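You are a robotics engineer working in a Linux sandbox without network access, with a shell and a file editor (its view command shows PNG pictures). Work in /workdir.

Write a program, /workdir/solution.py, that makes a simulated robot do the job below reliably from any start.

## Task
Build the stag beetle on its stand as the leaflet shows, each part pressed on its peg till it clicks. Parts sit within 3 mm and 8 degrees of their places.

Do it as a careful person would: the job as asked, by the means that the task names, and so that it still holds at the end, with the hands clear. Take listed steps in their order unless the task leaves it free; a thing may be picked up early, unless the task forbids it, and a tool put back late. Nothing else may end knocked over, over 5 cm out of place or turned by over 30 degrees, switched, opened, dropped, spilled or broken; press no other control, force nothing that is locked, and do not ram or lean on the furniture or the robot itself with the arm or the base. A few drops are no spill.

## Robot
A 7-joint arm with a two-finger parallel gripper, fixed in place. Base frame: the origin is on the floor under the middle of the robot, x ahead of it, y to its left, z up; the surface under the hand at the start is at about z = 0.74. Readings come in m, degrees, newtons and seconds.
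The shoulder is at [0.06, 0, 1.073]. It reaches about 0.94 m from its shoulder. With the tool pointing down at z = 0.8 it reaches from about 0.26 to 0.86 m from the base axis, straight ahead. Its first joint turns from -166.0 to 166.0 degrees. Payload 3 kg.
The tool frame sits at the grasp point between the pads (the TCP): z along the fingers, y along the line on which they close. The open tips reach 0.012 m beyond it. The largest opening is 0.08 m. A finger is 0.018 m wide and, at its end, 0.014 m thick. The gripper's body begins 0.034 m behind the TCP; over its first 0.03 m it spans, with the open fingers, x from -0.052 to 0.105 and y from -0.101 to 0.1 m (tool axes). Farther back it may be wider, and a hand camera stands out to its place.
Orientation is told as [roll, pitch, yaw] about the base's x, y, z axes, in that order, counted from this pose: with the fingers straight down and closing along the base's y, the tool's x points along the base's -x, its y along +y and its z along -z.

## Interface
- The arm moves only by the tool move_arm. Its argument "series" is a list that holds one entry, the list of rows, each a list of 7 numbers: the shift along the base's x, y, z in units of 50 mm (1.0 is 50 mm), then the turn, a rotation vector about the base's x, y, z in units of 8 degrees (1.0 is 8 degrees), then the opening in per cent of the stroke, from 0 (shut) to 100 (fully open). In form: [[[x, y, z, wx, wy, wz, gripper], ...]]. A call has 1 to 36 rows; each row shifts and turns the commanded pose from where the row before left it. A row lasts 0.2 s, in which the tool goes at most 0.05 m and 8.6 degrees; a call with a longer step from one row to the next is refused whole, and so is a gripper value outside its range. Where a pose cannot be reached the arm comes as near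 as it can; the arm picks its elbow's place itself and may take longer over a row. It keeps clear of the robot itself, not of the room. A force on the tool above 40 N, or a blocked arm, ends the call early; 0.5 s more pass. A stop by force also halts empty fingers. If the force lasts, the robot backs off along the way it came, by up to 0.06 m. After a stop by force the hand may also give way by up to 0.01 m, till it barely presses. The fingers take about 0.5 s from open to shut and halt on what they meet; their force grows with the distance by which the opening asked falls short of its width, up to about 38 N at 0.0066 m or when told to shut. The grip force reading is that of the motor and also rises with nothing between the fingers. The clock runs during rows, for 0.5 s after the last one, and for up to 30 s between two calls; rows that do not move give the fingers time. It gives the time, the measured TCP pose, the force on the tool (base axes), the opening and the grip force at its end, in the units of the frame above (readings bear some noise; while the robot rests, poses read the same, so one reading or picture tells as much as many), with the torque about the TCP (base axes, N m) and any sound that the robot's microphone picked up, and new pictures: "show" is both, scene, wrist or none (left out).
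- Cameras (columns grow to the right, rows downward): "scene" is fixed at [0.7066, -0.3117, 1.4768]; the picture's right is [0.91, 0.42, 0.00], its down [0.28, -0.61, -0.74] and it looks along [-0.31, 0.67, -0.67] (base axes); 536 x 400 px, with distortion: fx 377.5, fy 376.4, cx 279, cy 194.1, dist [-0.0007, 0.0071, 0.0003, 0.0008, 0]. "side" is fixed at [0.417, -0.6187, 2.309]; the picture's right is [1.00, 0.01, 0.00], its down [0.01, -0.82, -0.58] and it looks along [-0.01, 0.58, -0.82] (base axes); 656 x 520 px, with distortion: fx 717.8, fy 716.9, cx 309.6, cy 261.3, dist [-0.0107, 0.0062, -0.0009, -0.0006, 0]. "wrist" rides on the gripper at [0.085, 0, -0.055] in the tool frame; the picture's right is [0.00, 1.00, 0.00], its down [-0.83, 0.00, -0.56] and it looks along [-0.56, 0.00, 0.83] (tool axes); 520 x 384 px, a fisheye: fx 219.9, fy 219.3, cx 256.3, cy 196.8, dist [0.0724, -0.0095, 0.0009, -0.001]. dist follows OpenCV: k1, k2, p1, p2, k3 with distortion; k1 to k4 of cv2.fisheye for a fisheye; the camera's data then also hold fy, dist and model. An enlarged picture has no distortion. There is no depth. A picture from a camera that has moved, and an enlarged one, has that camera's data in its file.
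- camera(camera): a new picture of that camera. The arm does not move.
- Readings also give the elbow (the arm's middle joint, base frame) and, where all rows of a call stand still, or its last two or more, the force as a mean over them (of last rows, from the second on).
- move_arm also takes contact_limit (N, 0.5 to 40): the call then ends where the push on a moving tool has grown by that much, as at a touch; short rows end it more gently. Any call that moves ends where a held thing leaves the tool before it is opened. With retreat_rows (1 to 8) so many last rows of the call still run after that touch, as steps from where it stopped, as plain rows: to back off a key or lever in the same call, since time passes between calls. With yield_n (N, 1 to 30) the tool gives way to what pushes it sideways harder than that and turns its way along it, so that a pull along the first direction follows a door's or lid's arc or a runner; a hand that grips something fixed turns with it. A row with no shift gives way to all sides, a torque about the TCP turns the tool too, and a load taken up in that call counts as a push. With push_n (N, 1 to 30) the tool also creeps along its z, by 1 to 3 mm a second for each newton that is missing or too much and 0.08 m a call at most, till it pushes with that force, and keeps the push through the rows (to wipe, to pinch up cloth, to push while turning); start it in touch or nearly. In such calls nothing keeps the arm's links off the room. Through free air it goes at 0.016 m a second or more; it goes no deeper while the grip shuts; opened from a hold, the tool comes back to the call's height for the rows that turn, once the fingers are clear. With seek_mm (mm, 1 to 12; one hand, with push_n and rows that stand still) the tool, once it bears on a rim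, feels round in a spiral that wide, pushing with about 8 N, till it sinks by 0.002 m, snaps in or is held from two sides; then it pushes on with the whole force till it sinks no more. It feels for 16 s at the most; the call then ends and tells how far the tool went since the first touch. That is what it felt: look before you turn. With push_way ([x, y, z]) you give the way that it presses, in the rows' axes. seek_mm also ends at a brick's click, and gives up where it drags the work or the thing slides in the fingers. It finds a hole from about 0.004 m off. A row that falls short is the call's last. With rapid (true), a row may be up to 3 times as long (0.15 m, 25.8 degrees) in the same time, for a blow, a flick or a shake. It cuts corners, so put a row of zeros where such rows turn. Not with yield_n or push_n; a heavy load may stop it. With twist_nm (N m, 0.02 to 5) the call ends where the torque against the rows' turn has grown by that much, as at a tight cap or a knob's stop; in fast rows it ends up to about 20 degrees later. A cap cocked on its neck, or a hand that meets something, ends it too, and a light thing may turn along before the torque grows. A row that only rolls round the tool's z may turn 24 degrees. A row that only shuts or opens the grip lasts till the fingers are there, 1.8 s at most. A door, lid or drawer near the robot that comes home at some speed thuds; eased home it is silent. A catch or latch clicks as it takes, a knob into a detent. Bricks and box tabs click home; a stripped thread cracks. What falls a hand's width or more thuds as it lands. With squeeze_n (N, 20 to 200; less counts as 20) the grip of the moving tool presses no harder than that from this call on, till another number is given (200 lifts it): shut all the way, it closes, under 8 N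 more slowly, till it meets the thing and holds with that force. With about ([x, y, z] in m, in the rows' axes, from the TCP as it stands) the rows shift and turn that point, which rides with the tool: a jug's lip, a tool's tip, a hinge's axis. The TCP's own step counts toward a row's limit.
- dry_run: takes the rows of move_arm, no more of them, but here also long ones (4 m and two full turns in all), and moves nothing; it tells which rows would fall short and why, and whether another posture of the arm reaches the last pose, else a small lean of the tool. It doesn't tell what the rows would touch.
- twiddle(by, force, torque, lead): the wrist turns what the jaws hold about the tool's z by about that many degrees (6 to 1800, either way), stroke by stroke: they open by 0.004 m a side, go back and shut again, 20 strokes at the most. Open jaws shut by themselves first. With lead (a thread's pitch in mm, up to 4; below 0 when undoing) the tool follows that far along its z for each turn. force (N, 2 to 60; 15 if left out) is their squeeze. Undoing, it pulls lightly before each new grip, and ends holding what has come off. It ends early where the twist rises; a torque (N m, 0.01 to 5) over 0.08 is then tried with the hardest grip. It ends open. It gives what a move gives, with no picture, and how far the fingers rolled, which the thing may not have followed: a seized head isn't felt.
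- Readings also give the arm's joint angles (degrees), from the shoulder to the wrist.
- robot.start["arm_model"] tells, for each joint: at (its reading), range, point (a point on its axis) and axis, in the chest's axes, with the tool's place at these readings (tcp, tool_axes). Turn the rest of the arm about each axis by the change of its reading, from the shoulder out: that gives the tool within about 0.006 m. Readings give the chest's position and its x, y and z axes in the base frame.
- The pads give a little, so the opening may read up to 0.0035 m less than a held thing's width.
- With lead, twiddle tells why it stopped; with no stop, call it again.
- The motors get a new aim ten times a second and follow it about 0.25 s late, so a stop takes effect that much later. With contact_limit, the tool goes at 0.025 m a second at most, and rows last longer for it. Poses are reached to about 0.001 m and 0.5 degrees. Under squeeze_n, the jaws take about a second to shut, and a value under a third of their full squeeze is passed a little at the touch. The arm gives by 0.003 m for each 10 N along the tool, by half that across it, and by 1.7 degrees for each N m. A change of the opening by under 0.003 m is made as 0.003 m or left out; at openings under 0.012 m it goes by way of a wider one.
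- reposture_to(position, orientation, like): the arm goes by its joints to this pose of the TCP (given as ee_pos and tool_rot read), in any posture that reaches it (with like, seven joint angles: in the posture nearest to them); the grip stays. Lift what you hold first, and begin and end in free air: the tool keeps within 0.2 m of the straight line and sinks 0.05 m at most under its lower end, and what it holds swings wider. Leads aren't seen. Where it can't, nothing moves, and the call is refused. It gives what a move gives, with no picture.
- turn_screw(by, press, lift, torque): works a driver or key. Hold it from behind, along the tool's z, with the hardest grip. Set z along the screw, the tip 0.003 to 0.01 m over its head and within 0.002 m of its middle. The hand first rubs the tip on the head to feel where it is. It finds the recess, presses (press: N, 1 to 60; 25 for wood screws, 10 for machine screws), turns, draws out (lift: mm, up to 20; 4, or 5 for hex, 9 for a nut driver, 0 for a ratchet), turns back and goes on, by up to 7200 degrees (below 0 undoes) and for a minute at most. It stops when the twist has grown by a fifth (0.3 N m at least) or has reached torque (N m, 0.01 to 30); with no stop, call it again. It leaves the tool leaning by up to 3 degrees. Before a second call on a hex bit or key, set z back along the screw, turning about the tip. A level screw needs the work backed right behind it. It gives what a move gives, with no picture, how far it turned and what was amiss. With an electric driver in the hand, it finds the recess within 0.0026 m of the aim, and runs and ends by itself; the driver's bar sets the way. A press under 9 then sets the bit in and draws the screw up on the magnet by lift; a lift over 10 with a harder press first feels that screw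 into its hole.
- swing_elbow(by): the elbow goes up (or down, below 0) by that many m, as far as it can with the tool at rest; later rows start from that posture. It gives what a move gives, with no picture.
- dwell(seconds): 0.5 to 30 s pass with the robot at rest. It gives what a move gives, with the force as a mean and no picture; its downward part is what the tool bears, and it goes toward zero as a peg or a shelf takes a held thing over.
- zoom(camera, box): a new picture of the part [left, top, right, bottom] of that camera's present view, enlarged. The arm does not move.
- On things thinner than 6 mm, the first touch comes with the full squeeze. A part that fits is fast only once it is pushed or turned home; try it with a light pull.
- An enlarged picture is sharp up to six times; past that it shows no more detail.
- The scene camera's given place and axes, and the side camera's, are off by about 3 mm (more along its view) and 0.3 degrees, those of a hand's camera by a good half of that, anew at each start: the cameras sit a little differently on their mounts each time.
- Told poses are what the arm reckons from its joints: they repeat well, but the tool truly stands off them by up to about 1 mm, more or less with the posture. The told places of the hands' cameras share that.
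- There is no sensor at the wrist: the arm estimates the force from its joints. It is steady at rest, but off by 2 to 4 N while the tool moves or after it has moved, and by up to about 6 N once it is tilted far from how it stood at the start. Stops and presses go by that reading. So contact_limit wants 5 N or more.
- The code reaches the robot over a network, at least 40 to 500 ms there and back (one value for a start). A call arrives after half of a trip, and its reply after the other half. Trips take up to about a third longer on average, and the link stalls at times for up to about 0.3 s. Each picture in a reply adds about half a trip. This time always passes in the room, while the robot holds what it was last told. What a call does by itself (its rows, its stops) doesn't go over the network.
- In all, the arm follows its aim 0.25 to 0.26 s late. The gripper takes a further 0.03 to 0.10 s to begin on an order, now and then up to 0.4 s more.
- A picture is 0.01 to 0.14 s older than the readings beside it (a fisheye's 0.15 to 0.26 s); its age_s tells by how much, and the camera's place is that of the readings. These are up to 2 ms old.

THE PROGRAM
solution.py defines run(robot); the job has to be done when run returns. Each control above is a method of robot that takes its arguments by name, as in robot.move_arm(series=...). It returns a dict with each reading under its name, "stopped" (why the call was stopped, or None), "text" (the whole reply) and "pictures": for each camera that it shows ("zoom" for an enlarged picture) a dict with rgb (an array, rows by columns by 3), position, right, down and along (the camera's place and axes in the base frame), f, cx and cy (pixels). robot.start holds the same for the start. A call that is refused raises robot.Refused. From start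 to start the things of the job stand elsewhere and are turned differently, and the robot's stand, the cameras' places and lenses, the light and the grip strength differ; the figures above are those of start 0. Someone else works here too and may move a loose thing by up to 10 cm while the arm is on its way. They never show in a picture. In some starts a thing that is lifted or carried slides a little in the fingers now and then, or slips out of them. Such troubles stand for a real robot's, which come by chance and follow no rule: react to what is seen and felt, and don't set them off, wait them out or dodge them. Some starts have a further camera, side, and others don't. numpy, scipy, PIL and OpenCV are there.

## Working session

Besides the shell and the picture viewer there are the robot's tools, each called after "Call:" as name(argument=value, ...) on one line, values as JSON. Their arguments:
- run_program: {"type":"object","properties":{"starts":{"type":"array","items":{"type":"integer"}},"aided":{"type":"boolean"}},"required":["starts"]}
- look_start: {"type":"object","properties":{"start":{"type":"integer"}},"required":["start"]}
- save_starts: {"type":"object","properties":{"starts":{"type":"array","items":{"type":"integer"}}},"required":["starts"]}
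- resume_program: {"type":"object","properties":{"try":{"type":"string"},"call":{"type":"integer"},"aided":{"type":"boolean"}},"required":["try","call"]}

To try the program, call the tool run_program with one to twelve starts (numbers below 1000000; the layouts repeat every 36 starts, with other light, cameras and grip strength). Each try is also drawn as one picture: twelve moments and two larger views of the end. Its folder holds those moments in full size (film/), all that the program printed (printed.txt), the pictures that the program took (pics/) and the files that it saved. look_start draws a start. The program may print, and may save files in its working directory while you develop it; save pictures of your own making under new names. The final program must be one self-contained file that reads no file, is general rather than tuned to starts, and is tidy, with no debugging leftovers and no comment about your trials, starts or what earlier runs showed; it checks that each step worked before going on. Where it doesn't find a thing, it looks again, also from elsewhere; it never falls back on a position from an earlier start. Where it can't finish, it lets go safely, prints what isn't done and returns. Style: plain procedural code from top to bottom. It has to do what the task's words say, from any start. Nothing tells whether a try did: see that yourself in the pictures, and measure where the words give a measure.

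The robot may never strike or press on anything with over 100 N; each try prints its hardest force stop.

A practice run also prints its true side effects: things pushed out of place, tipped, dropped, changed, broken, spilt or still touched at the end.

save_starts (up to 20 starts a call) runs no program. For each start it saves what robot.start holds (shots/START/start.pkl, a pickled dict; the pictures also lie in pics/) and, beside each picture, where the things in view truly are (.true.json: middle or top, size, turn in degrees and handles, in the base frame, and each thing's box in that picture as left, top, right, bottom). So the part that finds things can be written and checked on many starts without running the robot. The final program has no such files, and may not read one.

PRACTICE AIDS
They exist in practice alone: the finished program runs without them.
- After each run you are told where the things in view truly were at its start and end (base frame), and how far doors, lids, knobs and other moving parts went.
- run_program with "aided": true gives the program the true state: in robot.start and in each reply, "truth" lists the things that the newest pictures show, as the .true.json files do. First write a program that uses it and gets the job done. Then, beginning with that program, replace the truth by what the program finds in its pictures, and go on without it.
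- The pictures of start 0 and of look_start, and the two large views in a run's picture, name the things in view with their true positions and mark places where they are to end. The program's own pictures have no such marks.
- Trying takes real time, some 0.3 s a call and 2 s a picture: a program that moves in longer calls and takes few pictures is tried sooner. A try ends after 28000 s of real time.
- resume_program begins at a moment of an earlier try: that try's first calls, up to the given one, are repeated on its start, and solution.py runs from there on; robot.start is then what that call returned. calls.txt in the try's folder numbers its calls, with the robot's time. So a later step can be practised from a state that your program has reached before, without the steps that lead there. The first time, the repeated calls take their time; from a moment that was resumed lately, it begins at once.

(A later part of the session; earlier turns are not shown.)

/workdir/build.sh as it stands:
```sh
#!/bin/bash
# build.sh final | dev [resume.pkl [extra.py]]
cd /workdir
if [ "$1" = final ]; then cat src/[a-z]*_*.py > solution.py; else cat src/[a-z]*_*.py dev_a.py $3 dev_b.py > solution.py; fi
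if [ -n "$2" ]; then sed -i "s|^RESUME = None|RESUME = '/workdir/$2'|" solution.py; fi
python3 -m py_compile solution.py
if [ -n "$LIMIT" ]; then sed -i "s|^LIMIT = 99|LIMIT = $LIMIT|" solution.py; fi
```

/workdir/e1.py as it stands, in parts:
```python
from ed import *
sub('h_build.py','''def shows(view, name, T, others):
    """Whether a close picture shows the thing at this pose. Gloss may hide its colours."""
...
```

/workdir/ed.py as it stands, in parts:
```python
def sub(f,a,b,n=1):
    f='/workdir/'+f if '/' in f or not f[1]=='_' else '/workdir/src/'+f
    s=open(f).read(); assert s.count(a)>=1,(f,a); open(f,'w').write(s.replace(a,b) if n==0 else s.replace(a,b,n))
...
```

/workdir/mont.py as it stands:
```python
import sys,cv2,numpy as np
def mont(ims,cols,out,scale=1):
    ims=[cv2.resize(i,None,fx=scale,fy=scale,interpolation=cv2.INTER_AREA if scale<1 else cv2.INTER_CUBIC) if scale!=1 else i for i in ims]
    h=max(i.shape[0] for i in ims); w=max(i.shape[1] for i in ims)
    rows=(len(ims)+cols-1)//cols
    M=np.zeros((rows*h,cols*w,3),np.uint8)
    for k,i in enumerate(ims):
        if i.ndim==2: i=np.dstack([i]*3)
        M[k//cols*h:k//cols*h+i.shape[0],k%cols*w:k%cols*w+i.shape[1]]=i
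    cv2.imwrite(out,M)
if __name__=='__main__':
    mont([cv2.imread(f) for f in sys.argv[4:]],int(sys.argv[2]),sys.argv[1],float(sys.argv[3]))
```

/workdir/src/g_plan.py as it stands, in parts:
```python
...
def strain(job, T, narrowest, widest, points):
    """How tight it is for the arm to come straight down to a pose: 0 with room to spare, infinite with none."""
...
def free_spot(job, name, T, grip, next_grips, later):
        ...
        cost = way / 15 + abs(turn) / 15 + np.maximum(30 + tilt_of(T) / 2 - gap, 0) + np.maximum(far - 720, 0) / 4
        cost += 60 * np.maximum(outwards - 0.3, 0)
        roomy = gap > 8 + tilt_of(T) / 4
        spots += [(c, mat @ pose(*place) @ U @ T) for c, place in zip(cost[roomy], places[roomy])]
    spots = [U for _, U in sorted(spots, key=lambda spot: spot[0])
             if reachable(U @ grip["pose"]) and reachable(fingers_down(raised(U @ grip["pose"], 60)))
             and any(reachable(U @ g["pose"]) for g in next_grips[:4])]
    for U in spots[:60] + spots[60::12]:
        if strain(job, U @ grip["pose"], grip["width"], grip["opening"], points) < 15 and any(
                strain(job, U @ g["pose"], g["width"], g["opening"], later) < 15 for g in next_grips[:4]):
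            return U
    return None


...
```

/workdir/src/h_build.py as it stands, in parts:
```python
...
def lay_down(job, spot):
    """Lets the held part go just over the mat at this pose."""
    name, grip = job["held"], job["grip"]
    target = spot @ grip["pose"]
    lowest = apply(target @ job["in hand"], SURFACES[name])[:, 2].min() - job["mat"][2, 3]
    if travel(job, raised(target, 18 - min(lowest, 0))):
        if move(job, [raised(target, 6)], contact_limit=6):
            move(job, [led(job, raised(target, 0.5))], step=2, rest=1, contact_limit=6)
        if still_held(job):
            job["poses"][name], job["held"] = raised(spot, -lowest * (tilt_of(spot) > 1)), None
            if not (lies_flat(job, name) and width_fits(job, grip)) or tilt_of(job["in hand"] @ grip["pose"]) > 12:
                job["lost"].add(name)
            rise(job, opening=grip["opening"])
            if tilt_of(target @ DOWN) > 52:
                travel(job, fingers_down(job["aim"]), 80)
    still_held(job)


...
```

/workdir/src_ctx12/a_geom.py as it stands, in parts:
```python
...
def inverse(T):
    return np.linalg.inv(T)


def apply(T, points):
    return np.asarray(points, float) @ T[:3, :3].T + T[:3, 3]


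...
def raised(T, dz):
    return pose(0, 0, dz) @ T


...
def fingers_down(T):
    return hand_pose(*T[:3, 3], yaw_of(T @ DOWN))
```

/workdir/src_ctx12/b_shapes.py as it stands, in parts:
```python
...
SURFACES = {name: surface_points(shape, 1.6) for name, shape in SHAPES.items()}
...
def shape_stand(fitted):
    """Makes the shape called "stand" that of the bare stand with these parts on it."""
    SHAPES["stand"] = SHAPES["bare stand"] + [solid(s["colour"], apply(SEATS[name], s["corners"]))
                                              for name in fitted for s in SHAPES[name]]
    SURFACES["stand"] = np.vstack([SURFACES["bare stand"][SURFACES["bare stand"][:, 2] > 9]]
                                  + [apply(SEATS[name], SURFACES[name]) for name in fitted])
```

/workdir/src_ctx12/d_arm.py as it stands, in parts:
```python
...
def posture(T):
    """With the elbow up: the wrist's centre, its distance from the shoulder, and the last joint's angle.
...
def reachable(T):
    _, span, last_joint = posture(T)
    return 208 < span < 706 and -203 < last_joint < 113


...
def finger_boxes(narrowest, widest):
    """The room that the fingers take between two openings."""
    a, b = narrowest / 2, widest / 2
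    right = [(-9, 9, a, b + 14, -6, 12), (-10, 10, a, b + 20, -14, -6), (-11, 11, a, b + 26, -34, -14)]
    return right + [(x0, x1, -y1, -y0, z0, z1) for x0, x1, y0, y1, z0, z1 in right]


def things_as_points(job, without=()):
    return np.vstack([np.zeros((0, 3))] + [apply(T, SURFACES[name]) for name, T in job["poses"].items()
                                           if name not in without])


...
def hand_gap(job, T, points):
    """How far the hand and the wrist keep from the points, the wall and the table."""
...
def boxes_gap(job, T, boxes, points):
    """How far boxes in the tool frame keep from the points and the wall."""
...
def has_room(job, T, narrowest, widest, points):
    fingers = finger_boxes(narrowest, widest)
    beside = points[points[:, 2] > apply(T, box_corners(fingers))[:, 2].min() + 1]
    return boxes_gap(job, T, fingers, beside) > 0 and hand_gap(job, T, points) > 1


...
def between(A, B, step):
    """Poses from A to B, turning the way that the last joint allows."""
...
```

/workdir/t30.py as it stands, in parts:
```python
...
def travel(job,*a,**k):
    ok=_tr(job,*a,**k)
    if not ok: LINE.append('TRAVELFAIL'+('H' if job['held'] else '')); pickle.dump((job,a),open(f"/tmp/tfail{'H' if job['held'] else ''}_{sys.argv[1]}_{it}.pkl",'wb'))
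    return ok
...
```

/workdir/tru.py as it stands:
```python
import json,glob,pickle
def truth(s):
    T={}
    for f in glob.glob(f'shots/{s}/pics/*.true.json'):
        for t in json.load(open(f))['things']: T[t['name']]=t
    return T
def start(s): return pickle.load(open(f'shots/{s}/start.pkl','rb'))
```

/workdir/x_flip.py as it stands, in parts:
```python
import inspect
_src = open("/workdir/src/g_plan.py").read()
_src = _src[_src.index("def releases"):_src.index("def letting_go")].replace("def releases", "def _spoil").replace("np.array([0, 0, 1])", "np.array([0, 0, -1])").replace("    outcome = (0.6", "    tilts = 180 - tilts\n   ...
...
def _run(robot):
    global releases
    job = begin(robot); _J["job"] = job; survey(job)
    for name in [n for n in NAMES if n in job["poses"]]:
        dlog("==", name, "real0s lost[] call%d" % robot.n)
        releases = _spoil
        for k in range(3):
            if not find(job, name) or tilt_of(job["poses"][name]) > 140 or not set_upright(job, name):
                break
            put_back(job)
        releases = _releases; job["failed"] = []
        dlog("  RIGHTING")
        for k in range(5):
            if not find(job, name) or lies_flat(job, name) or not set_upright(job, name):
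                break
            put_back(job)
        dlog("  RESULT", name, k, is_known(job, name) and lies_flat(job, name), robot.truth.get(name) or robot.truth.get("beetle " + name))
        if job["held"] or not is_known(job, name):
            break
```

```bash
cd /workdir && cat > t62.py <<'EOF'
exec(open('dv.py').read())
for f in sys.argv[1:]:
    job,a=pickle.load(open(f,'rb')); shape_stand(job['fitted']); target=a[0]
    points = np.vstack([things_as_points(job, [job["held"]])[::4], job["room"]])
    boxes, tree = finger_boxes(0, job["width"]), KDTree(points)
    def parts(T):
        load = apply(T @ job["in hand"], SURFACES[job["held"]][::6])
        return [round(float(min(x,99))) for x in (hand_gap(job, T, points), boxes_gap(job, T, boxes, points), max(3 * (712 - posture(T)[1]),-99), tree.query(load, distance_upper_bound=20)[0].min(), load[:, 2].min() - job["mat"][2, 3],posture(T)[2])]
    print(f,job['held'],'aim',apply(inverse(job['mat']),job['aim'][:3,3]).round(),parts(job['aim']),'target',apply(inverse(job['mat']),target[:3,3]).round(),parts(target),has_room(job,target,0,job['width'],points))
    e=fingers_down(raised(target,40))
    print('   ',[parts(T) for T in between(e,target,20)[::2]])
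    h=raised(job['aim'],200)
    print('   ',[parts(T) for T in between(job['aim'],h,20)[:4]])
EOF
python3 t62.py /tmp/tfailH*
```

```text
/tmp/tfailH_1_3.pkl right feeler aim [357. 143.  29.] [20, 10, 99, 9, 12, 12] target [244. -66.  75.] [26, 20, 99, 99, 47, -9] True
    [[35, 20, 99, 99, 82, -162], [35, 20, 99, 99, 71, -152], [35, 20, -99, 99, 62, -151], [35, 20, -99, 99, 55, -128], [35, 20, 99, 99, 50, -22], [34, 20, 99, 99, 47, -12]]
    [[35, 20, 99, 99, 32, 12], [35, 20, 99, 99, 52, 12], [35, 20, 99, 99, 72, 12], [35, 20, 99, 99, 92, 12]]
/tmp/tfailH_1_71.pkl right front leg aim [191.   1.  28.] [35, 20, 99, 17, 12, -136] target [339. -40.  77.] [26, 20, 99, 99, 31, -3] True
    [[35, 20, 99, 99, 82, -152], [35, 20, 99, 99, 66, -143], [35, 20, -99, 99, 53, -142], [35, 20, -99, 99, 42, -123], [35, 20, 99, 99, 36, -21], [34, 20, 99, 99, 32, -6]]
    [[35, 20, 99, 99, 32, -136], [35, 20, 99, 99, 52, -136], [35, 20, 99, 99, 72, -136], [35, 20, 99, 99, 92, -135]]
/tmp/tfailH_1_96.pkl right front leg aim [147.  11.  28.] [29, 20, 99, 9, 12, -150] target [224.  -9.  77.] [26, 20, 99, 99, 31, 17] True
    [[35, 20, 99, 99, 89, -176], [35, 20, 99, 99, 85, -163], [35, 20, 99, 99, 82, -150], [35, 20, 99, 99, 81, -137], [35, 20, 99, 99, 81, -124], [35, 20, 99, 99, 83, -112], [35, 20, 99, 99, 86, -100], [35, 20, 99, 99, 90, -82], [35, 20, -99, 99, 87, -68], [35, 20, -99, 99, 82, -56], [35, 20, -99, 99, 74, -44], [35, 20, -99, 99, 64, -33], [35, 20, -99, 99, 56, -23], [35, 20, -99, 99, 50, -15], [35, 20, -99, 99, 47, -9], [35, 20, -99, 99, 46, -6], [24, 20, -99, 99, 48, -7], [16, 20, -99, 99, 54, -10], [10, 20, 99, 99, 62, -65], [5, 20, 99, 99, 63, -54], [7, 20, 99, 99, 53, -42], [14, 20, 99, 99, 44, -29], [12, 20, 99, 99, 37, -16], [8, 20, 99, 99, 33, -3], [26, 20, 99, 99, 31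, 10]]
    [[35, 20, 99, 15, 32, -150], [35, 20, 99, 99, 52, -149], [35, 20, 99, 99, 72, -149], [35, 20, 99, 99, 92, -149]]
/tmp/tfailH_2_104.pkl left hind leg aim [-184. -133.   28.] [35, 20, 99, 99, 12, -105] target [-212.   44.  119.] [26, 20, 99, 99, 97, -20] True
    [[35, 20, 99, 99, 99, -191], [35, 20, 99, 99, 99, -190], [35, 20, 99, 99, 99, -186], [35, 20, -99, 99, 99, -186], [35, 20, -99, 99, 99, -174], [35, 20, 99, 99, 99, -28], [35, 20, 99, 99, 98, -21]]
    [[35, 20, 99, 99, 32, -104], [35, 20, 99, 99, 52, -104], [35, 20, 99, 99, 72, -103], [35, 20, 99, 99, 92, -102]]
/tmp/tfailH_2_49.pkl right feeler aim [382. 140.  29.] [22, 20, 99, 99, 12, 18] target [272. -81.  75.] [26, 20, 99, 99, 47, 13] True
    [[35, 20, 99, 99, 86, -196], [35, 20, 99, 99, 84, -183], [35, 20, 99, 99, 82, -171], [35, 20, 99, 99, 81, -159], [35, 20, 99, 99, 82, -147], [35, 20, 99, 99, 83, -137], [35, 20, 99, 99, 84, -126], [35, 20, 99, 99, 85, -115], [35, 20, 99, 99, 84, -102], [35, 20, -99, 99, 83, -80], [35, 20, -99, 99, 81, -69], [35, 20, -99, 99, 80, -59], [35, 20, -99, 99, 79, -50], [35, 20, -99, 99, 77, -42], [35, 20, -99, 99, 75, -35], [28, 20, -99, 99, 70, -29], [23, 20, -99, 99, 60, -25], [15, 20, 99, 99, 51, -73], [8, 20, 99, 99, 43, -64], [2, 20, 99, 99, 37, -54], [-1, 20, 99, 99, 33, -43], [3, 20, 99, 99, 31, -31], [13, 20, 99, 99, 32, -19], [26, 20, 99, 99, 36, -7], [26, 20, 99, 99, 42, 6]]
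    [[35, 20, 99, 99, 32, 18], [35, 20, 99, 99, 52, 18], [35, 20, 99, 99, 72, 18], [35, 20, 99, 99, 92, 18]]
```

```bash
cd /workdir && cat > /tmp/e.py <<'EOF'
exec(open('/workdir/ed.py').read())
sub('g_plan.py','''        if strain(job, U @ grip["pose"], grip["width"], grip["opening"], points) < 15 and any(
                strain(job, U @ g["pose"], g["width"], g["opening"], later) < 15 for g in next_grips[:4]):
            return U
''','''        hand = U @ grip["pose"]
        if (all(reachable(H) for H in between(fingers_down(raised(hand, 40)), hand, 20))
                and strain(job, hand, grip["width"], grip["opening"], points) < 15
                and any(strain(job, U @ g["pose"], g["width"], g["opening"], later) < 15 for g in next_grips[:4])):
            return U
''')
sub('h_build.py','''travel(job, fingers_down(job["aim"]), 80)''','''travel(job, fingers_down(raised(job["aim"], 40)), 80)''')
EOF
python3 /tmp/e.py; rm /tmp/tfail*; (timeout 560 python3 t30.py 1 110 > o1.txt 2>&1 & timeout 560 python3 t30.py 2 110 > o2.txt 2>&1; wait; cat o1.txt o2.txt | wc -l; cat o1.txt o2.txt | grep -E "FAIL|BAD|NO|drag" | cut -c1-220); ls /tmp/tfail*
```

```text
126
28 ok  right front leg [131, 20] 21s 64 drag =64 w6(-23,46)>(30,0)t1d39 =0
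45 ok  right wing [141, 56] 5s 174 w45(-23,-4)>(80,0)t72d97 TRAVELFAIL =0
60 ok  right wing [141, 56] 4s 174 w45(-23,-4)>(80,0)t72d92 TRAVELFAIL =0
62 ok  left wing [-276, 109] 3s 175 w45(-15,3)>(90,0)t71d103 TRAVELFAIL =0
90 ok  left wing [-218, 55] 4s 175 w45(-23,3)>(80,0)t73d67 TRAVELFAIL =0
97 ok  right wing [141, 56] 5s 174 w45(-23,-4)>(80,0)t72d97 TRAVELFAIL =0
16 ok  left front leg [-127, 103] 33s 171 drag =171 w6(-23,-7)>(80,10)t72d186 =0
47 ok  right front leg [146, 15] 18s 64 drag =64 w6(-23,46)>(30,0)t1d26 =0
79 ok  right feeler [78, 130] 14s 59 drag =59 w10(30,-46)>(-10,0)t2d112 =0
95 ok  right jaw [264, 168] 11s 94 drag =94 w11(15,-4)>(90,20)t70d187 =0
104 BAD left hind leg [-150, -110] 174s 177 drag =177 drag =177 drag =177 drag =177 drag =177 drag =177
109 ok  right wing [200, -70] 3s 174 w45(-23,-4)>(80,0)t72d94 TRAVELFAIL =0
/tmp/tfail_1_45.pkl
/tmp/tfail_1_60.pkl
/tmp/tfail_1_62.pkl
/tmp/tfail_1_90.pkl
/tmp/tfail_1_97.pkl
/tmp/tfail_2_109.pkl
```

```bash
cd /workdir && sed -i 's/^NAMES = .*/NAMES = ["right jaw", "left jaw", "left feeler", "left front leg", "right feeler"]/; s/for k in range(3)/for k in range(4)/' x_flip.py && ./build.sh dev "" x_flip.py
```

```text
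(no output)
```

Call:
run_program(starts=[116,117], aided=true)

```text
start 116: the program ran to its end; ended at 1223 s after 394 calls; force stops 0; side effects: beetle feeler left on the floor; picture: runs/050_start116/film.png
truly, at the start (base frame, m): beetle stand middle [0.523, 0.175, 0.762], turned -90.0 degrees; beetle abdomen middle [0.553, -0.222, 0.751], turned 26.0 degrees; beetle thorax middle [0.459, 0.537, 0.759], turned 167.0 degrees; neck shield middle [0.645, -0.181, 0.754], turned -83.0 degrees; beetle head middle [0.443, 0.627, 0.752], turned 25.0 degrees; name plate middle [0.456, -0.208, 0.747], turned 125.0 degrees; left front leg middle [0.557, 0.312, 0.746], turned -82.0 degrees; left middle leg middle [0.487, 0.424, 0.746], turned -92.0 degrees; left hind leg middle [0.439, 0.319, 0.746], turned -120.0 degrees; left jaw middle [0.59, 0.552, 0.746], turned 101.0 degrees; left feeler middle [0.572, 0.45, 0.746], turned -86.0 degrees; left wing middle [0.667, 0.317, 0.745], turned 97.0 degrees; left wing case middle [0.7, 0.457, 0.748], turned -12.0 degrees; right front leg middle [0.567, 0.041, 0.746], turned -91.0 degrees; right middle leg middle [0.396, -0.092, 0.746], turned 133.0 degrees; right hind leg middle [0.441, 0.05, 0.746], turned 101.0 degrees
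truly, at the end (base frame, m): beetle stand middle [0.523, 0.175, 0.762], turned -90.0 degrees; beetle abdomen middle [0.553, -0.222, 0.751], turned 26.0 degrees; beetle thorax middle [0.459, 0.537, 0.759], turned 167.0 degrees; neck shield middle [0.645, -0.181, 0.754], turned -83.0 degrees; beetle head middle [0.443, 0.627, 0.752], turned 25.0 degrees; name plate middle [0.456, -0.208, 0.747], turned 125.0 degrees; left front leg middle [0.525, 0.312, 0.746], turned -82.0 degrees; left middle leg middle [0.487, 0.423, 0.746], turned -92.0 degrees; left hind leg middle [0.439, 0.319, 0.746], turned -120.0 degrees; left jaw middle [0.528, 0.497, 0.746], turned -111.0 degrees; left feeler middle [0.428, 0.058, 0.004], turned -55.0 degrees; left wing middle [0.667, 0.317, 0.745], turned 97.0 degrees; left wing case middle [0.7, 0.457, 0.748], turned -12.0 degrees; right front leg middle [0.567, 0.041, 0.746], turned -91.0 degrees; right middle leg middle [0.396, -0.092, 0.746], turned 133.0 degrees; right hind leg middle [0.441, 0.05, 0.746], turned 101.0 degrees

start 117: the program ran to its end; ended at 899 s after 299 calls; force stops 1, the hardest at 40 N; side effects: none; picture: runs/050_start117/film.png
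truly, at the start (base frame, m): beetle stand middle [0.586, 0.167, 0.762], turned -95.0 degrees; beetle abdomen middle [0.629, -0.103, 0.751], turned 103.0 degrees; beetle thorax middle [0.529, 0.541, 0.759], turned -38.0 degrees; neck shield middle [0.51, -0.251, 0.754], turned -168.0 degrees; beetle head middle [0.617, 0.571, 0.752], turned -98.0 degrees; name plate middle [0.536, -0.179, 0.747], turned -103.0 degrees; left front leg middle [0.618, 0.311, 0.746], turned -80.0 degrees; left middle leg middle [0.504, 0.392, 0.746], turned -97.0 degrees; left hind leg middle [0.49, 0.325, 0.746], turned -120.0 degrees; left jaw middle [0.622, 0.404, 0.746], turned -99.0 degrees; left feeler middle [0.68, 0.488, 0.746], turned -86.0 degrees; left wing middle [0.71, 0.316, 0.745], turned -88.0 degrees; left wing case middle [0.719, 0.587, 0.748], turned -52.0 degrees; right front leg middle [0.614, 0.001, 0.746], turned -86.0 degrees; right middle leg middle [0.495, -0.037, 0.746], turned -95.0 degrees; right hind leg middle [0.493, 0.023, 0.746], turned -54.0 degrees
truly, at the end (base frame, m): beetle stand middle [0.586, 0.167, 0.762], turned -95.0 degrees; beetle abdomen middle [0.629, -0.103, 0.751], turned 103.0 degrees; beetle thorax middle [0.531, 0.543, 0.759], turned -41.0 degrees; neck shield middle [0.51, -0.251, 0.754], turned -168.0 degrees; beetle head middle [0.617, 0.571, 0.752], turned -98.0 degrees; name plate middle [0.536, -0.179, 0.747], turned -103.0 degrees; left front leg middle [0.602, 0.312, 0.746], turned -80.0 degrees; left middle leg middle [0.504, 0.392, 0.746], turned -97.0 degrees; left hind leg middle [0.49, 0.325, 0.746], turned -120.0 degrees; left jaw middle [0.484, 0.488, 0.746], turned 167.0 degrees; left feeler middle [0.479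, -0.107, 0.746], turned 156.0 degrees; left wing middle [0.71, 0.316, 0.745], turned -88.0 degrees; left wing case middle [0.719, 0.587, 0.748], turned -52.0 degrees; right front leg middle [0.614, 0.001, 0.746], turned -86.0 degrees; right middle leg middle [0.495, -0.037, 0.746], turned -95.0 degrees; right hind leg middle [0.493, 0.023, 0.746], turned -54.0 degrees
```

```bash
cd /workdir; for d in runs/050_*; do grep -E "^==|tumble|seek|RESULT|RIGHTING|FAILED|NO WAY|take_hold:|drag:|STOP|Error|end real" $d/trace.txt | cut -c1-130; done
```

```text
== right jaw real0s lost[] call30
  take_hold: right jaw (0.0, -2.5, 90.0) lean-8 cost64 at[213.0, 13.0, 6.0]
  tumble w14 from(-8,0) to(90,-10) tilt98
  seek right jaw 0.53 at[450.0,-0.0,745.0] tilt173 truthNone
  RIGHTING
  take_hold: right jaw (2.0, 1.0, 0.0) lean150 cost89 at[178.0, -101.0, 4.0]
  tumble w11 from(-31,-9) to(80,5) tilt70
#59  travel<lay_down r29 t162 p[483.9,-67.7,802.1] F[-2.0,-2.0,1.0] w14.3 q[67,73,-57,112,6,80,-60] STOP stopped in row 27: the ar
  TRAVEL FAILED
  tumble w11 from(-31,-9) to(-31,-9) tilt171
#61  travel<lay_down r30 t165 p[485.4,-69.7,802.0] F[0.0,-1.0,1.0] w14.3 q[66,73,-57,112,6,80,-60] STOP stopped in row 4: the arm 
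  TRAVEL FAILED
#62  put_back<_run r6 c6 t167 p[486.6,-68.6,800.5] F[-1.0,-1.0,2.0] w14.3 STOP stopped in row 3: the arm was blocked (forearm on s
  seek right jaw 0.66 at[443.0,-71.0,745.0] tilt169 truthNone
  take_hold: right jaw (2.0, 1.0, 0.0) lean149 cost85 at[249.0, -108.0, 4.0]
  tumble w11 from(-32,-11) to(80,5) tilt69
#82  travel<lay_down r24 t232 p[485.4,-67.1,801.5] F[-1.0,-1.0,0.0] w14.1 q[67,74,-58,112,7,81,-61] STOP stopped in row 22: the ar
  TRAVEL FAILED
  tumble w11 from(-32,-11) to(-32,-11) tilt169
  TRAVEL FAILED
  seek right jaw 0.54 at[444.0,-71.0,746.0] tilt179 truthNone
  take_hold: right jaw (0.0, 1.0, 0.0) lean158 cost94 at[249.0, -107.0, 4.0]
  tumble w14 from(-23,0) to(90,-20) tilt70
  seek right jaw 0.71 at[479.0,-88.0,754.0] tilt89 truthNone
  take_hold: right jaw (4.0, 1.0, 0.0) lean59 cost32 at[266.0, -72.0, 13.0]
  tumble w14 from(-30,-1) to(50,0) tilt9
  seek right jaw 0.79 at[502.0,-76.0,747.0] tilt0 truthNone
  RESULT right jaw 4 True None
== left jaw real0s lost[] call140
  drag: left jaw (1.0, 1.0, -1.0) lean0 cost4 at[-375.0, 41.0, 6.0]
  take_hold: left jaw (0.0, -2.5, 90.0) lean0 cost76 at[-355.0, 19.0, 7.0]
  tumble w14 from(0,0) to(100,10) tilt100
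  seek left jaw 0.73 at[529.0,516.0,747.0] tilt0 truth(529,514,746,-111,0)
  drag: left jaw (2.0, 0.0, -1.0) lean0 cost10 at[-338.0, -22.0, 6.0]
  drag: left jaw (3.0, 0.0, -1.0) lean-10 cost16 at[-329.0, -23.0, 7.0]
  RIGHTING
  RESULT left jaw 0 True (528, 497, 746, -111, 0)
== left feeler real0s lost[] call186
  take_hold: left feeler (-17.3, 6.9, 158.2) lean-8 cost103 at[-273.0, 20.0, 5.0]
  tumble w5 from(-8,0) to(90,30) tilt97
  seek left feeler 0.96 at[526.0,-26.0,747.0] tilt0 truth(526,-27,746,-45,0)
  take_hold: left feeler (3.0, 1.0, 0.0) lean-23 cost111 at[204.0, -25.0, 6.0]
  tumble w5 from(-23,0) to(80,25) tilt102
  seek left feeler 1.01 at[485.0,-51.0,747.0] tilt0 truth(485,-52,746,74,0)
  take_hold: left feeler (-0.3, 0.0, 180.0) lean-8 cost102 at[229.0, -66.0, 6.0]
  tumble w14 from(-8,0) to(100,50) tilt101
  seek left feeler 0.26 at[539.0,-191.0,769.0] tilt87 truth(428,58,4,-55,171)
  seek left feeler 0.24 at[544.0,-202.0,758.0] tilt40 truth(428,58,4,-55,171)
  seek left feeler 0.12 at[311.0,83.0,766.0] tilt111 truth(428,58,4,-55,171)
  TRAVEL FAILED
  seek left feeler 0.34 at[730.0,-5.0,775.0] tilt96 truth(428,58,4,-55,171)
  NO WAY TO SET UPRIGHT left feeler
  RIGHTING
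  NO WAY TO SET UPRIGHT left feeler
  RESULT left feeler 0 False (428, 58, 4, -55, 171)
== left front leg real0s lost[] call277
  drag: left front leg (0.0, 0.0, -1.0) lean0 cost0 at[-137.0, 7.0, 6.0]
  drag: left front leg (1.0, 0.0, -1.0) lean-0 cost2 at[-136.0, -2.0, 6.0]
  drag: left front leg (2.0, 1.0, -1.0) lean0 cost4 at[-136.0, -9.0, 6.0]
  drag: left front leg (0.0, 1.0, -1.0) lean-0 cost0 at[-137.0, -18.0, 6.0]
  RIGHTING
  RESULT left front leg 0 True (526, 312, 746, -82, 0)
== right feeler real0s lost[] call309
  drag: right feeler (0.0, 0.0, -1.0) lean0 cost0 at[293.0, 19.0, 5.0]
  seek right feeler 1.01 at[520.0,-139.0,747.0] tilt0 truthNone
  drag: right feeler (0.0, 0.0, -1.0) lean0 cost0 at[317.0, -31.0, 6.0]
  take_hold: right feeler (17.3, 6.9, 21.8) lean0 cost103 at[317.0, -42.0, 6.0]
  tumble w5 from(0,0) to(100,-30) tilt99
  TRAVEL FAILED
#346  lay_down<put_back r4 c6 t1094 p[512.3,-130.1,755.0] F[-1.0,1.0,1.0] w4.6 STOP stopped in row 4: the force on the tool change
  take_hold: right feeler (0.3, 0.0, 0.0) lean-8 cost99 at[318.0, -37.0, 5.0]
  tumble w14 from(-8,0) to(90,-25) tilt97
  RIGHTING
  seek right feeler 0.70 at[524.0,437.0,746.0] tilt173 truthNone
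  take_hold: right feeler (3.0, 1.0, 0.0) lean157 cost116 at[-259.0, -27.0, 4.0]
  tumble w5 from(-31,-1) to(90,20) tilt68
  seek right feeler 1.01 at[417.0,117.0,747.0] tilt0 truthNone
  RESULT right feeler 1 True None
end real1050s
== right jaw real0s lost[] call30
  drag: right jaw (0.0, 1.0, -1.0) lean0 cost4 at[324.0, 178.0, 6.0]
  drag: right jaw (1.0, 1.0, -1.0) lean0 cost3 at[342.0, 158.0, 6.0]
  drag: right jaw (2.0, 0.0, -1.0) lean-0 cost9 at[343.0, 149.0, 6.0]
  drag: right jaw (0.0, 0.0, -1.0) lean-0 cost1 at[342.0, 140.0, 7.0]
  RIGHTING
  RESULT right jaw 0 True None
== left jaw real0s lost[] call62
  take_hold: left jaw (0.0, -2.5, 90.0) lean0 cost76 at[-225.0, 22.0, 6.0]
  tumble w14 from(0,0) to(90,15) tilt90
  seek left jaw 0.47 at[510.0,485.0,747.0] tilt175 truth(510,487,745,28,171)
  RIGHTING
  take_hold: left jaw (4.0, 1.0, 0.0) lean152 cost129 at[-307.0, -90.0, 6.0]
  seek left jaw 0.57 at[508.0,487.0,745.0] tilt167 truth(510,487,745,28,171)
  HOLD FAILED
  take_hold: left jaw (2.0, 1.0, 0.0) lean147 cost84 at[-309.0, -92.0, 4.0]
  TRAVEL FAILED
  TRAVEL FAILED
  seek left jaw 0.85 at[483.0,488.0,747.0] tilt0 truth(484,488,746,167,0)
  HOLD FAILED
  RESULT left jaw 2 True (484, 488, 746, 167, 0)
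== left feeler real0s lost[] call114
  take_hold: left feeler (-0.3, 0.0, 180.0) lean-16 cost121 at[-311.0, 79.0, 5.0]
  tumble w14 from(-16,0) to(90,50) tilt100
  seek left feeler 1.00 at[566.0,-60.0,746.0] tilt0 truth(567,-59,746,-81,1)
  take_hold: left feeler (-17.3, 6.9, 158.2) lean-8 cost89 at[238.0, -34.0, 6.0]
  tumble w5 from(-8,0) to(90,30) tilt97
  seek left feeler 0.84 at[630.0,-41.0,744.0] tilt177 truth(631,-40,745,144,176)
  RIGHTING
  drag: left feeler (0.0, 0.0, -1.0) lean176 cost4 at[219.0, 30.0, 4.0]
  TRAVEL FAILED
  TRAVEL FAILED
  seek left feeler 0.85 at[621.0,-41.0,745.0] tilt172 truth(622,-41,745,144,172)
  take_hold: left feeler (3.0, -1.0, 0.0) lean150 cost110 at[219.0, 21.0, 5.0]
  tumble w5 from(-22,3) to(80,0) tilt70
  seek left feeler 0.94 at[478.0,-107.0,746.0] tilt0 truth(479,-107,746,156,0)
  RESULT left feeler 2 True (479, -107, 746, 156, 0)
== left front leg real0s lost[] call193
  drag: left front leg (0.0, 0.0, -1.0) lean0 cost0 at[-134.0, 19.0, 6.0]
  drag: left front leg (1.0, 0.0, -1.0) lean0 cost2 at[-134.0, 8.0, 7.0]
  drag: left front leg (2.0, 1.0, -1.0) lean0 cost4 at[-134.0, 1.0, 6.0]
#215  drag<set_upright r5 t658 p[601.5,328.1,760.4] F[1.0,1.0,0.0] w0.0 STOP stopped in row 5: the force on the tool passed its li
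  drag: left front leg (0.0, 1.0, -1.0) lean-0 cost0 at[-136.0, -8.0, 7.0]
  TRAVEL FAILED
  TRAVEL FAILED
  seek left front leg 1.00 at[602.0,313.0,747.0] tilt0 truth(603,312,746,-80,0)
  RIGHTING
  RESULT left front leg 0 True (603, 312, 746, -80, 0)
== right feeler real0s lost[] call227
  drag: right feeler (0.0, 0.0, -1.0) lean0 cost0 at[444.0, 137.0, 6.0]
  take_hold: right feeler (17.3, 6.9, 21.8) lean-8 cost96 at[442.0, 129.0, 5.0]
  tumble w5 from(-8,0) to(90,-25) tilt97
  TRAVEL FAILED
  seek right feeler 0.86 at[639.0,490.0,756.0] tilt92 truthNone
  take_hold: right feeler (2.0, 1.0, 0.0) lean-0 cost54 at[-312.0, 39.0, 16.0]
  tumble w11 from(0,-1) to(0,-35) tilt125
  seek right feeler 0.98 at[619.0,466.0,746.0] tilt0 truthNone
  take_hold: right feeler (0.3, 0.0, 0.0) lean-8 cost97 at[-288.0, 19.0, 6.0]
  tumble w14 from(-8,0) to(90,-25) tilt97
  RIGHTING
  TRAVEL FAILED
  seek right feeler 0.98 at[577.0,500.0,746.0] tilt0 truthNone
  RESULT right feeler 0 True None
end real803s
```

```bash
cd /workdir && sed -n '/#55 /,/#64 /p' runs/050_start116/trace.txt | cut -c1-200; grep -h "blocked" runs/050_start116/calls.txt runs/050_start116/printed.txt | head -3 | cut -c1-400; grep -l "was blocked" runs/*/trace.txt; echo; sed -n '/take_hold: left jaw (4.0/,/RESULT/p' runs/050_start117/trace.txt | cut -c1-170; sed -n '/drag: left feeler/,/seek/p' runs/050_start117/trace.txt | cut -c1-170;  sed -n '/#212 /,/RIGHTING/p' runs/050_start117/trace.txt | cut -c1-170
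```

```text
#55 zoom photograph<close_in
    fit4 right jaw [-0.16,-0.04,-0.11] [0.3,-0.2,-0.1] share 0.82
#56  take_hold<pick_up r6 c8 t152 p[450.1,5.5,761.7] F[-2.0,-1.0,1.0] w20.1
#57  take_hold<pick_up r1 t153 p[450.1,5.5,761.6] F[-3.0,-1.0,1.0] w14.3
#58  pick_up<set_upright r2 t154 p[449.9,5.5,773.7] F[-3.0,-1.0,-2.0] w14.3
  tumble w11 from(-31,-9) to(80,5) tilt70
#59  travel<lay_down r29 t162 p[483.9,-67.7,802.1] F[-2.0,-2.0,1.0] w14.3 q[67,73,-57,112,6,80,-60] STOP stopped in row 27: the arm was blocked; the commanded pose is now the 
  TRAVEL FAILED
#60  rise<put_back r4 t163 p[485.6,-68.7,826.5] F[-4.0,-1.0,-0.0] w14.3
  tumble w11 from(-31,-9) to(-31,-9) tilt171
#61  travel<lay_down r30 t165 p[485.4,-69.7,802.0] F[0.0,-1.0,1.0] w14.3 q[66,73,-57,112,6,80,-60] STOP stopped in row 4: the arm was blocked; the commanded pose is now the m
  TRAVEL FAILED
#62  put_back<_run r6 c6 t167 p[486.6,-68.6,800.5] F[-1.0,-1.0,2.0] w14.3 STOP stopped in row 3: the arm was blocked (forearm on something outside); 
#63  rise<put_back r1 t168 p[486.5,-68.7,800.6] F[-1.0,-1.0,1.0] w31.2
#64  rise<put_back r5 t170 p[490.1,-71.8,849.9] F[-2.0,-2.0,0.0] w31.2
runs/048_start111/trace.txt
runs/050_start116/trace.txt

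  take_hold: left jaw (4.0, 1.0, 0.0) lean152 cost129 at[-307.0, -90.0, 6.0]
#85  travel<close_in r12 t244 p[534.2,464.8,818.6] F[1.0,-0.0,2.0] w22.1 q[20,56,31,75,-16,75,-141]
#86 zoom photograph<close_in
    fit15 left jaw [-0.83,2.87,0.08] [0.3,0.1,0.1] share 0.48
#87  close_in<take_hold r4 c8 t247 p[533.7,466.4,780.4] F[-1.0,0.0,1.0] w22.1
#88 zoom photograph<close_in
    fit16 left jaw [-0.29,0.52,-0.01] [-0.1,-0.0,-0.0] share 0.37
#89  take_hold<pick_up r6 c8 t249 p[533.1,465.6,764.4] F[-0.0,1.0,1.0] w22.1
#90  take_hold<pick_up r1 t250 p[533.3,465.5,764.8] F[-1.0,0.0,1.0] w0.0
#91  rise<back_off r1 t252 p[533.3,465.6,764.8] F[-1.0,-0.0,1.0] w22.0
#92  rise<back_off r5 t253 p[533.3,467.4,813.5] F[0.0,0.0,1.0] w22.0
#93  travel<look_at r10 t256 p[456.7,477.7,939.9] F[1.0,-1.0,-0.0] w22.0 q[29,17,22,121,-49,29,-100]
#94 zoom photograph<look_at
#95  travel<look_over r8 t259 p[480.3,360.5,939.8] F[1.0,-1.0,-0.0] w22.0 q[19,7,19,137,-48,18,-109]
#96 zoom photograph<look_over
#97  travel<look_over r8 t262 p[383.7,462.2,939.5] F[2.0,-1.0,0.0] w22.0 q[30,10,26,132,-50,28,-93]
#98 zoom photograph<look_over
#99  travel<look_over r8 t265 p[433.1,595.3,939.9] F[1.0,-1.0,-0.0] w22.0 q[37,31,25,101,-50,42,-96]
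#100 zoom photograph<look_over
  seek left jaw 0.57 at[508.0,487.0,745.0] tilt167 truth(510,487,745,28,171)
  look_over lost []
  HOLD FAILED
  take_hold: left jaw (2.0, 1.0, 0.0) lean147 cost84 at[-309.0, -92.0, 4.0]
#101  travel<close_in r21 t292 p[514.3,491.4,815.3] F[1.0,-1.0,0.0] w22.0 q[4,49,41,109,3,20,-54]
#102 zoom photograph<close_in
    fit17 left jaw [-0.28,-1.56,0.04] [0.2,-0.3,0.7] share 0.70
#103  close_in<take_hold r4 c8 t295 p[506.9,489.6,777.4] F[1.0,0.0,1.0] w22.0
#104 zoom photograph<close_in
    fit18 left jaw [0.06,-0.08,0.08] [0.2,-0.3,-0.2] share 0.72
#105  take_hold<pick_up r6 c8 t298 p[502.7,489.3,761.9] F[1.0,-2.0,0.0] w22.0
#106  take_hold<pick_up r1 t299 p[505.2,489.1,767.0] F[1.0,-1.0,7.0] w0.0 [beetle thorax (531,542,759,-40,0)] [left jaw (498,488,754,103,87)]
#107  rise<back_off r1 t301 p[505.1,489.1,767.7] F[1.0,-1.0,1.0] w20.0 [left jaw (485,488,754,158,40)]
#108  rise<back_off r5 t303 p[513.2,489.4,811.2] F[1.0,-2.0,0.0] w20.0 [left jaw (484,488,746,167,0)]
#109  travel<look_at r10 t306 p[514.5,538.6,939.0] F[-1.0,0.0,1.0] w20.0 q[47,56,13,49,-22,98,-25]
#110 zoom photograph<look_at
#111  travel<look_over r8 t309 p[395.5,552.3,938.5] F[1.0,1.0,1.0] w20.0 q[49,41,17,75,-19,89,-13]
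#112 zoom photograph<look_over
  TRAVEL FAILED
  TRAVEL FAILED
#113  travel<look_over r8 t312 p[507.8,478.8,939.2] F[-0.0,-0.0,0.0] w20.0 q[41,41,14,75,-22,87,-24]
#114 zoom photograph<look_over
  seek left jaw 0.85 at[483.0,488.0,747.0] tilt0 truth(484,488,746,167,0)
  look_over lost []
  HOLD FAILED
  RESULT left jaw 2 True (484, 488, 746, 167, 0)
  drag: left feeler (0.0, 0.0, -1.0) lean176 cost4 at[219.0, 30.0, 4.0]
#159  travel<close_in r15 t472 p[623.2,-49.2,816.8] F[1.0,-0.0,1.0] w0.0 q[-14,27,8,123,-8,29,30]
#160 zoom photograph<close_in
    fit25 left feeler [0.64,0.18,0.09] [-0.0,0.1,-0.7] share 0.87
#161  close_in<drag r4 c8 t475 p[623.4,-49.1,778.1] F[-1.0,1.0,0.0] w0.0
#162 zoom photograph<close_in
    fit26 left feeler [0.09,-0.04,0.14] [0.1,0.3,-0.1] share 0.84
#163  drag<set_upright r4 c8 t477 p[623.8,-49.7,763.7] F[-1.0,1.0,4.0] w0.0
#164  drag<set_upright r5 t479 p[623.7,-49.7,763.6] F[-3.0,1.0,10.0] w0.0
#165  drag<set_upright r4 c18 t480 p[614.9,-49.2,763.4] F[3.0,0.0,7.0] w0.0 [left feeler (623,-40,745,144,180)]
#166  rise<drag r5 t482 p[612.8,-49.2,809.8] F[1.0,0.0,-1.0] w0.0 [left feeler (622,-41,745,144,172)]
#167  travel<look_at r8 t485 p[667.5,-68.8,938.9] F[0.0,0.0,1.0] w0.0 q[-19,34,12,87,3,82,22]
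#168 zoom photograph<look_at
  TRAVEL FAILED
  TRAVEL FAILED
#169  travel<look_over r7 t487 p[605.5,-172.0,938.9] F[2.0,-1.0,1.0] w0.0 q[-26,27,8,97,1,80,12]
#170 zoom photograph<look_over
#171  travel<look_over r8 t490 p[616.4,-38.1,939.2] F[1.0,0.0,1.0] w0.0 q[-20,24,14,103,4,76,23]
#172 zoom photograph<look_over
  seek left feeler 0.85 at[621.0,-41.0,745.0] tilt172 truth(622,-41,745,144,172)
#212  close_in<drag r4 c8 t654 p[602.1,327.5,776.8] F[0.0,0.0,-1.0] w0.0
#213 zoom photograph<close_in
    fit36 left front leg [-0.24,0.14,0.61] [-0.0,-0.0,-0.1] share 0.89
    fit37 left front leg [-0.17,0.01,0.0] [-0.0,-0.0,0.1] share 0.90
#214  drag<set_upright r4 c8 t656 p[601.4,328.4,762.3] F[1.0,-1.0,-0.0] w0.0
#215  drag<set_upright r5 t658 p[601.5,328.1,760.4] F[1.0,1.0,0.0] w0.0 STOP stopped in row 5: the force on the tool passed its limit at 40 N (the 
#216  drag<set_upright r4 c18 t660 p[592.0,328.7,760.4] F[0.0,0.0,1.0] w0.0
#217  rise<drag r5 t661 p[591.2,328.2,810.5] F[1.0,-0.0,-1.0] w0.0
  drag: left front leg (0.0, 1.0, -1.0) lean-0 cost0 at[-136.0, -8.0, 7.0]
#218  travel<close_in r11 t685 p[565.2,275.3,818.4] F[1.0,-0.0,0.0] w0.0 q[-1,32,29,120,-28,34,-2]
#219 zoom photograph<close_in
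    fit38 left front leg [7.37,-5.1,0.0] [0.0,0.0,5.2] share 0.36
#220  rise<back_off r1 t687 p[565.2,275.3,818.4] F[1.0,-0.0,0.0] w0.0
#221  rise<back_off r5 t689 p[566.1,275.1,869.0] F[1.0,0.0,0.0] w0.0
#222  travel<look_at r8 t691 p[626.9,354.3,939.3] F[-1.0,1.0,1.0] w0.0 q[17,50,27,64,-25,96,-5]
#223 zoom photograph<look_at
#224  travel<look_over r8 t694 p[536.5,431.4,939.0] F[-1.0,0.0,1.0] w0.0 q[20,46,33,73,-22,92,5]
#225 zoom photograph<look_over
  TRAVEL FAILED
  TRAVEL FAILED
#226  travel<look_over r8 t697 p[587.4,309.0,939.4] F[-0.0,0.0,1.0] w0.0 q[9,37,30,86,-23,87,-4]
#227 zoom photograph<look_over
  seek left front leg 1.00 at[602.0,313.0,747.0] tilt0 truth(603,312,746,-80,0)
  look_over lost []
  RIGHTING
```

View /workdir/runs/050_start116/film.png

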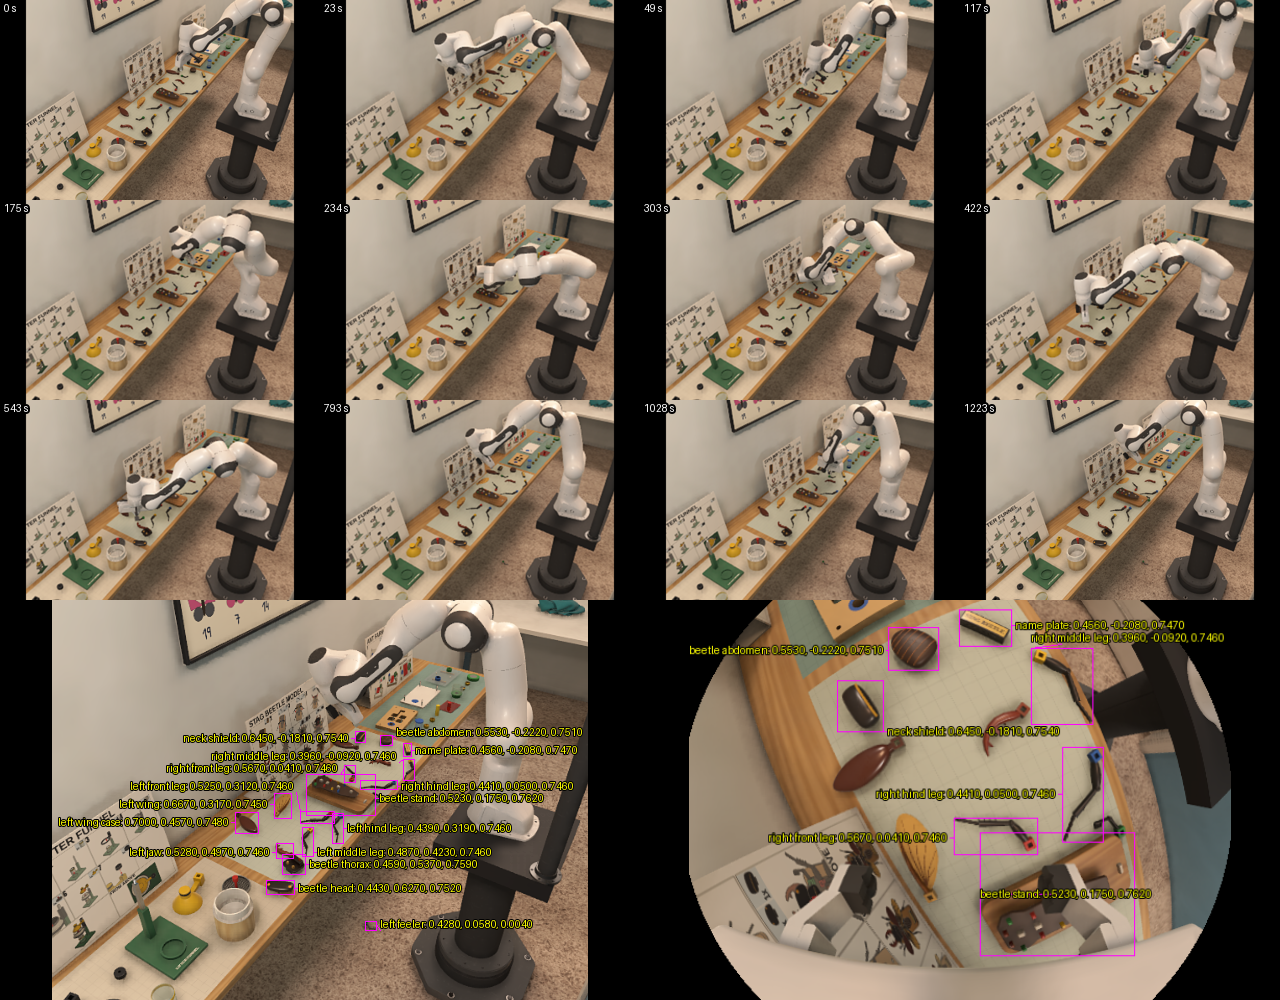

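```bash
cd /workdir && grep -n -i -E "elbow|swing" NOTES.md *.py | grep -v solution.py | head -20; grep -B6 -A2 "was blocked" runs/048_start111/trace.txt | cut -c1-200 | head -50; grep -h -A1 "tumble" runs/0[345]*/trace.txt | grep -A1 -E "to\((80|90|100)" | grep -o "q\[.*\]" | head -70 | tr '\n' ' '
```

```text
ex1.py:2:    print(tag,r['t'],np.round(np.array(r['ee_pos'])*1e3,1),r['tool_rot'],r.get('mean force',r['wrist_force']),r['torque'],r['grip_width'],r['grasp_force'],r['stopped'],[l for l in r['text'].split('\n') if not l.startswith(('t:','ee_pos','tool_rot','wrist_f','mean f','torque','grip_w','grasp_f','joint','elbow','chest'))])
    fit136 left jaw [0.01,0.11,-0.09] [0.4,0.1,-0.1] share 0.60
#649  take_hold<pick_up r6 c8 t1886 p[280.0,514.0,759.8] F[-0.0,1.0,-0.0] w23.0
#650  take_hold<pick_up r1 t1887 p[279.9,514.0,759.7] F[-1.0,1.0,-1.0] w13.3 [left jaw (309,540,745,146,172)]
#651  pick_up<set_upright r2 t1888 p[280.1,513.7,771.4] F[-0.0,1.0,-3.0] w13.3 [left jaw (309,539,757,146,172)]
  tumble w14 from(-15,-7) to(90,0) tilt72
#652  travel<lay_down r32 t1896 p[264.4,571.1,829.7] F[5.0,3.0,-2.0] w13.3 q[107,78,-33,59,-31,109,-50] [left jaw (287,559,797,-134,71)]
#653  lay_down<set_upright r1 c6 t1897 p[264.3,571.0,817.1] F[4.0,2.0,-3.0] w13.3 STOP stopped in row 1: the arm was blocked; the commanded pose is now the m [left jaw (287,558,785,-135,70)]
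#654  rise<lay_down r1 t1898 p[264.3,571.0,817.2] F[4.0,2.0,-3.0] w34.2 [left jaw (298,619,745,83,177)]
#655  rise<lay_down r5 t1900 p[264.7,570.9,866.9] F[4.0,5.0,-2.0] w34.2
q[-52,-46,135,122,25,23,-150] OUTOFREACH [left feeler (203,539,770,-57,35)] q[-54,-34,141,125,111,1,-174] OUTOFREACH [left feeler (212,551,846,-9,39)] q[-51,-47,115,128,64,48,-146] [neck shield (316,451,808,166,158)] q[-35,50,68,138,65,12,-51] [left feeler (444,374,844,79,61)] q[-49,-50,126,124,28,29,-102] OUTOFREACH [left feeler (256,497,774,-14,125)] q[-48,-51,126,123,27,31,-99] OUTOFREACH [left feeler (249,504,775,-17,125)] q[-51,-52,136,119,50,5,-128] OUTOFREACH [left feeler (218,593,777,-20,122)] q[-54,-62,125,143,-65,43,0] [left feeler (433,244,819,41,75)] q[87,28,-12,123,-13,36,-43] [name plate (212,532,783,-50,142)] q[36,50,9,98,-64,100,-34] [neck shield (556,202,817,83,70)] q[67,40,-28,106,-3,80,-48] [right middle leg (466,250,814,-171,106)] q[31,53,13,78,-52,107,-69] [right front leg (595,247,811,-167,91)] q[18,30,24,115,-63,67,-77] [right front leg (545,295,805,-163,112)] q[49,67,1,68,-44,125,-28] [right front leg (531,258,795,-98,60)] q[42,57,1,90,-73,101,-20] [left jaw (603,221,810,-174,68)] q[27,66,34,87,41,99,73] [left front leg (180,551,816,66,77)] q[93,63,-14,79,-66,92,-39] [left front leg (362,545,796,160,63)] q[83,31,-4,121,-77,50,-26] [right front leg (285,517,811,79,101)] q[106,65,-31,82,-46,90,-14] [right front leg (340,579,808,17,59)] q[102,33,-29,124,-15,17,-118] q[127,57,-36,107,-59,70,-41] q[125,55,-33,108,-64,71,-39] q[125,56,-34,108,-62,72,-29] q[121,54,-31,111,-81,66,-20] q[125,56,-35,107,-61,71,-40] q[128,60,-40,108,-64,63,-18] q[111,44,-42,118,-63,0,-63] q[87,33,1,116,-67,64,-44] q[37,41,35,116,-52,37,-110] q[85,39,-40,123,47,34,0] [right middle leg (505,394,769,10,174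)] q[50,37,-34,133,81,93,-9] [right middle leg (384,283,814,-134,95)] q[38,51,-26,101,74,110,51] [right front leg (485,284,798,-139,60)] q[163,-98,-97,104,-103,156,16] OUTOFREACH [right front leg (462,193,811,-9,91)] q[70,33,10,117,-11,30,-106] [right front leg (148,575,779,81,160)] q[50,16,-25,140,49,40,35] [left front leg (487,210,786,125,137)] q[107,78,-33,59,-31,109,-50] [left jaw (287,559,797,-134,71)] q[105,37,-21,111,-57,37,-54] [left jaw (181,627,784,-77,121)] q[102,77,-22,55,-42,113,-47] [left jaw (275,574,797,-131,69)] q[102,32,-6,113,-57,52,-44] [left jaw (97,598,793,-88,111)] q[38,78,47,75,23,94,53] [left jaw (45,583,796,105,69)] q[124,56,-31,104,-75,67,-27] [left jaw (208,632,795,-79,72)] q[117,55,-23,97,-64,71,-14] [left jaw (193,613,802,-111,72)] q[99,38,-11,107,-64,52,-45] [left jaw (184,628,790,-85,109)] q[29,40,-28,125,83,103,4] q[114,56,-24,100,-63,81,-31] [left wing case (254,558,812,5,67)] q[34,52,-20,87,46,105,17] q[48,42,12,122,-111,100,-48] [left feeler (511,373,855,81,98)] q[-11,36,34,129,113,57,-40] [left front leg (536,360,811,172,88)] [left feeler (545,274,748,124,90)] q[2,22,21,141,-27,17,-63] q[22,32,8,145,-87,94,6] q[67,73,-57,112,6,80,-60] q[67,74,-58,112,7,81,-61] q[151,-61,-139,101,-60,131,18] q[95,69,-41,87,-79,63,-40] [left jaw (556,541,830,81,100)] q[44,25,-33,147,54,17,49] [left feeler (463,5,760,114,8)] q[39,23,-46,149,105,46,3] [left feeler (466,-18,779,118,58)] q[-136,90,56,163,22,19,-15] [left feeler (445,-31,857,146,102)] q[-100,59,56,159,-6,-28,-48] q[-14,43,43,118,-46,39,-83] q[12,14,-9,155,15,10,96] q[40,35,5,111,-91,22,-78] [left jaw (497,448,791,113,38)] q[13,23,-8,136,18,21,39] [left feeler (548,22,774,130,19)] q[-46,35,10,128,80,79,-13] [left feeler (536,-95,826,151,90)] q[-33,59,11,81,27,110,26] [left feeler (548,-72,812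,-6,70)] q[-12,35,31,115,-35,37,-18] q[46,54,15,92,-99,89,-10] 
```

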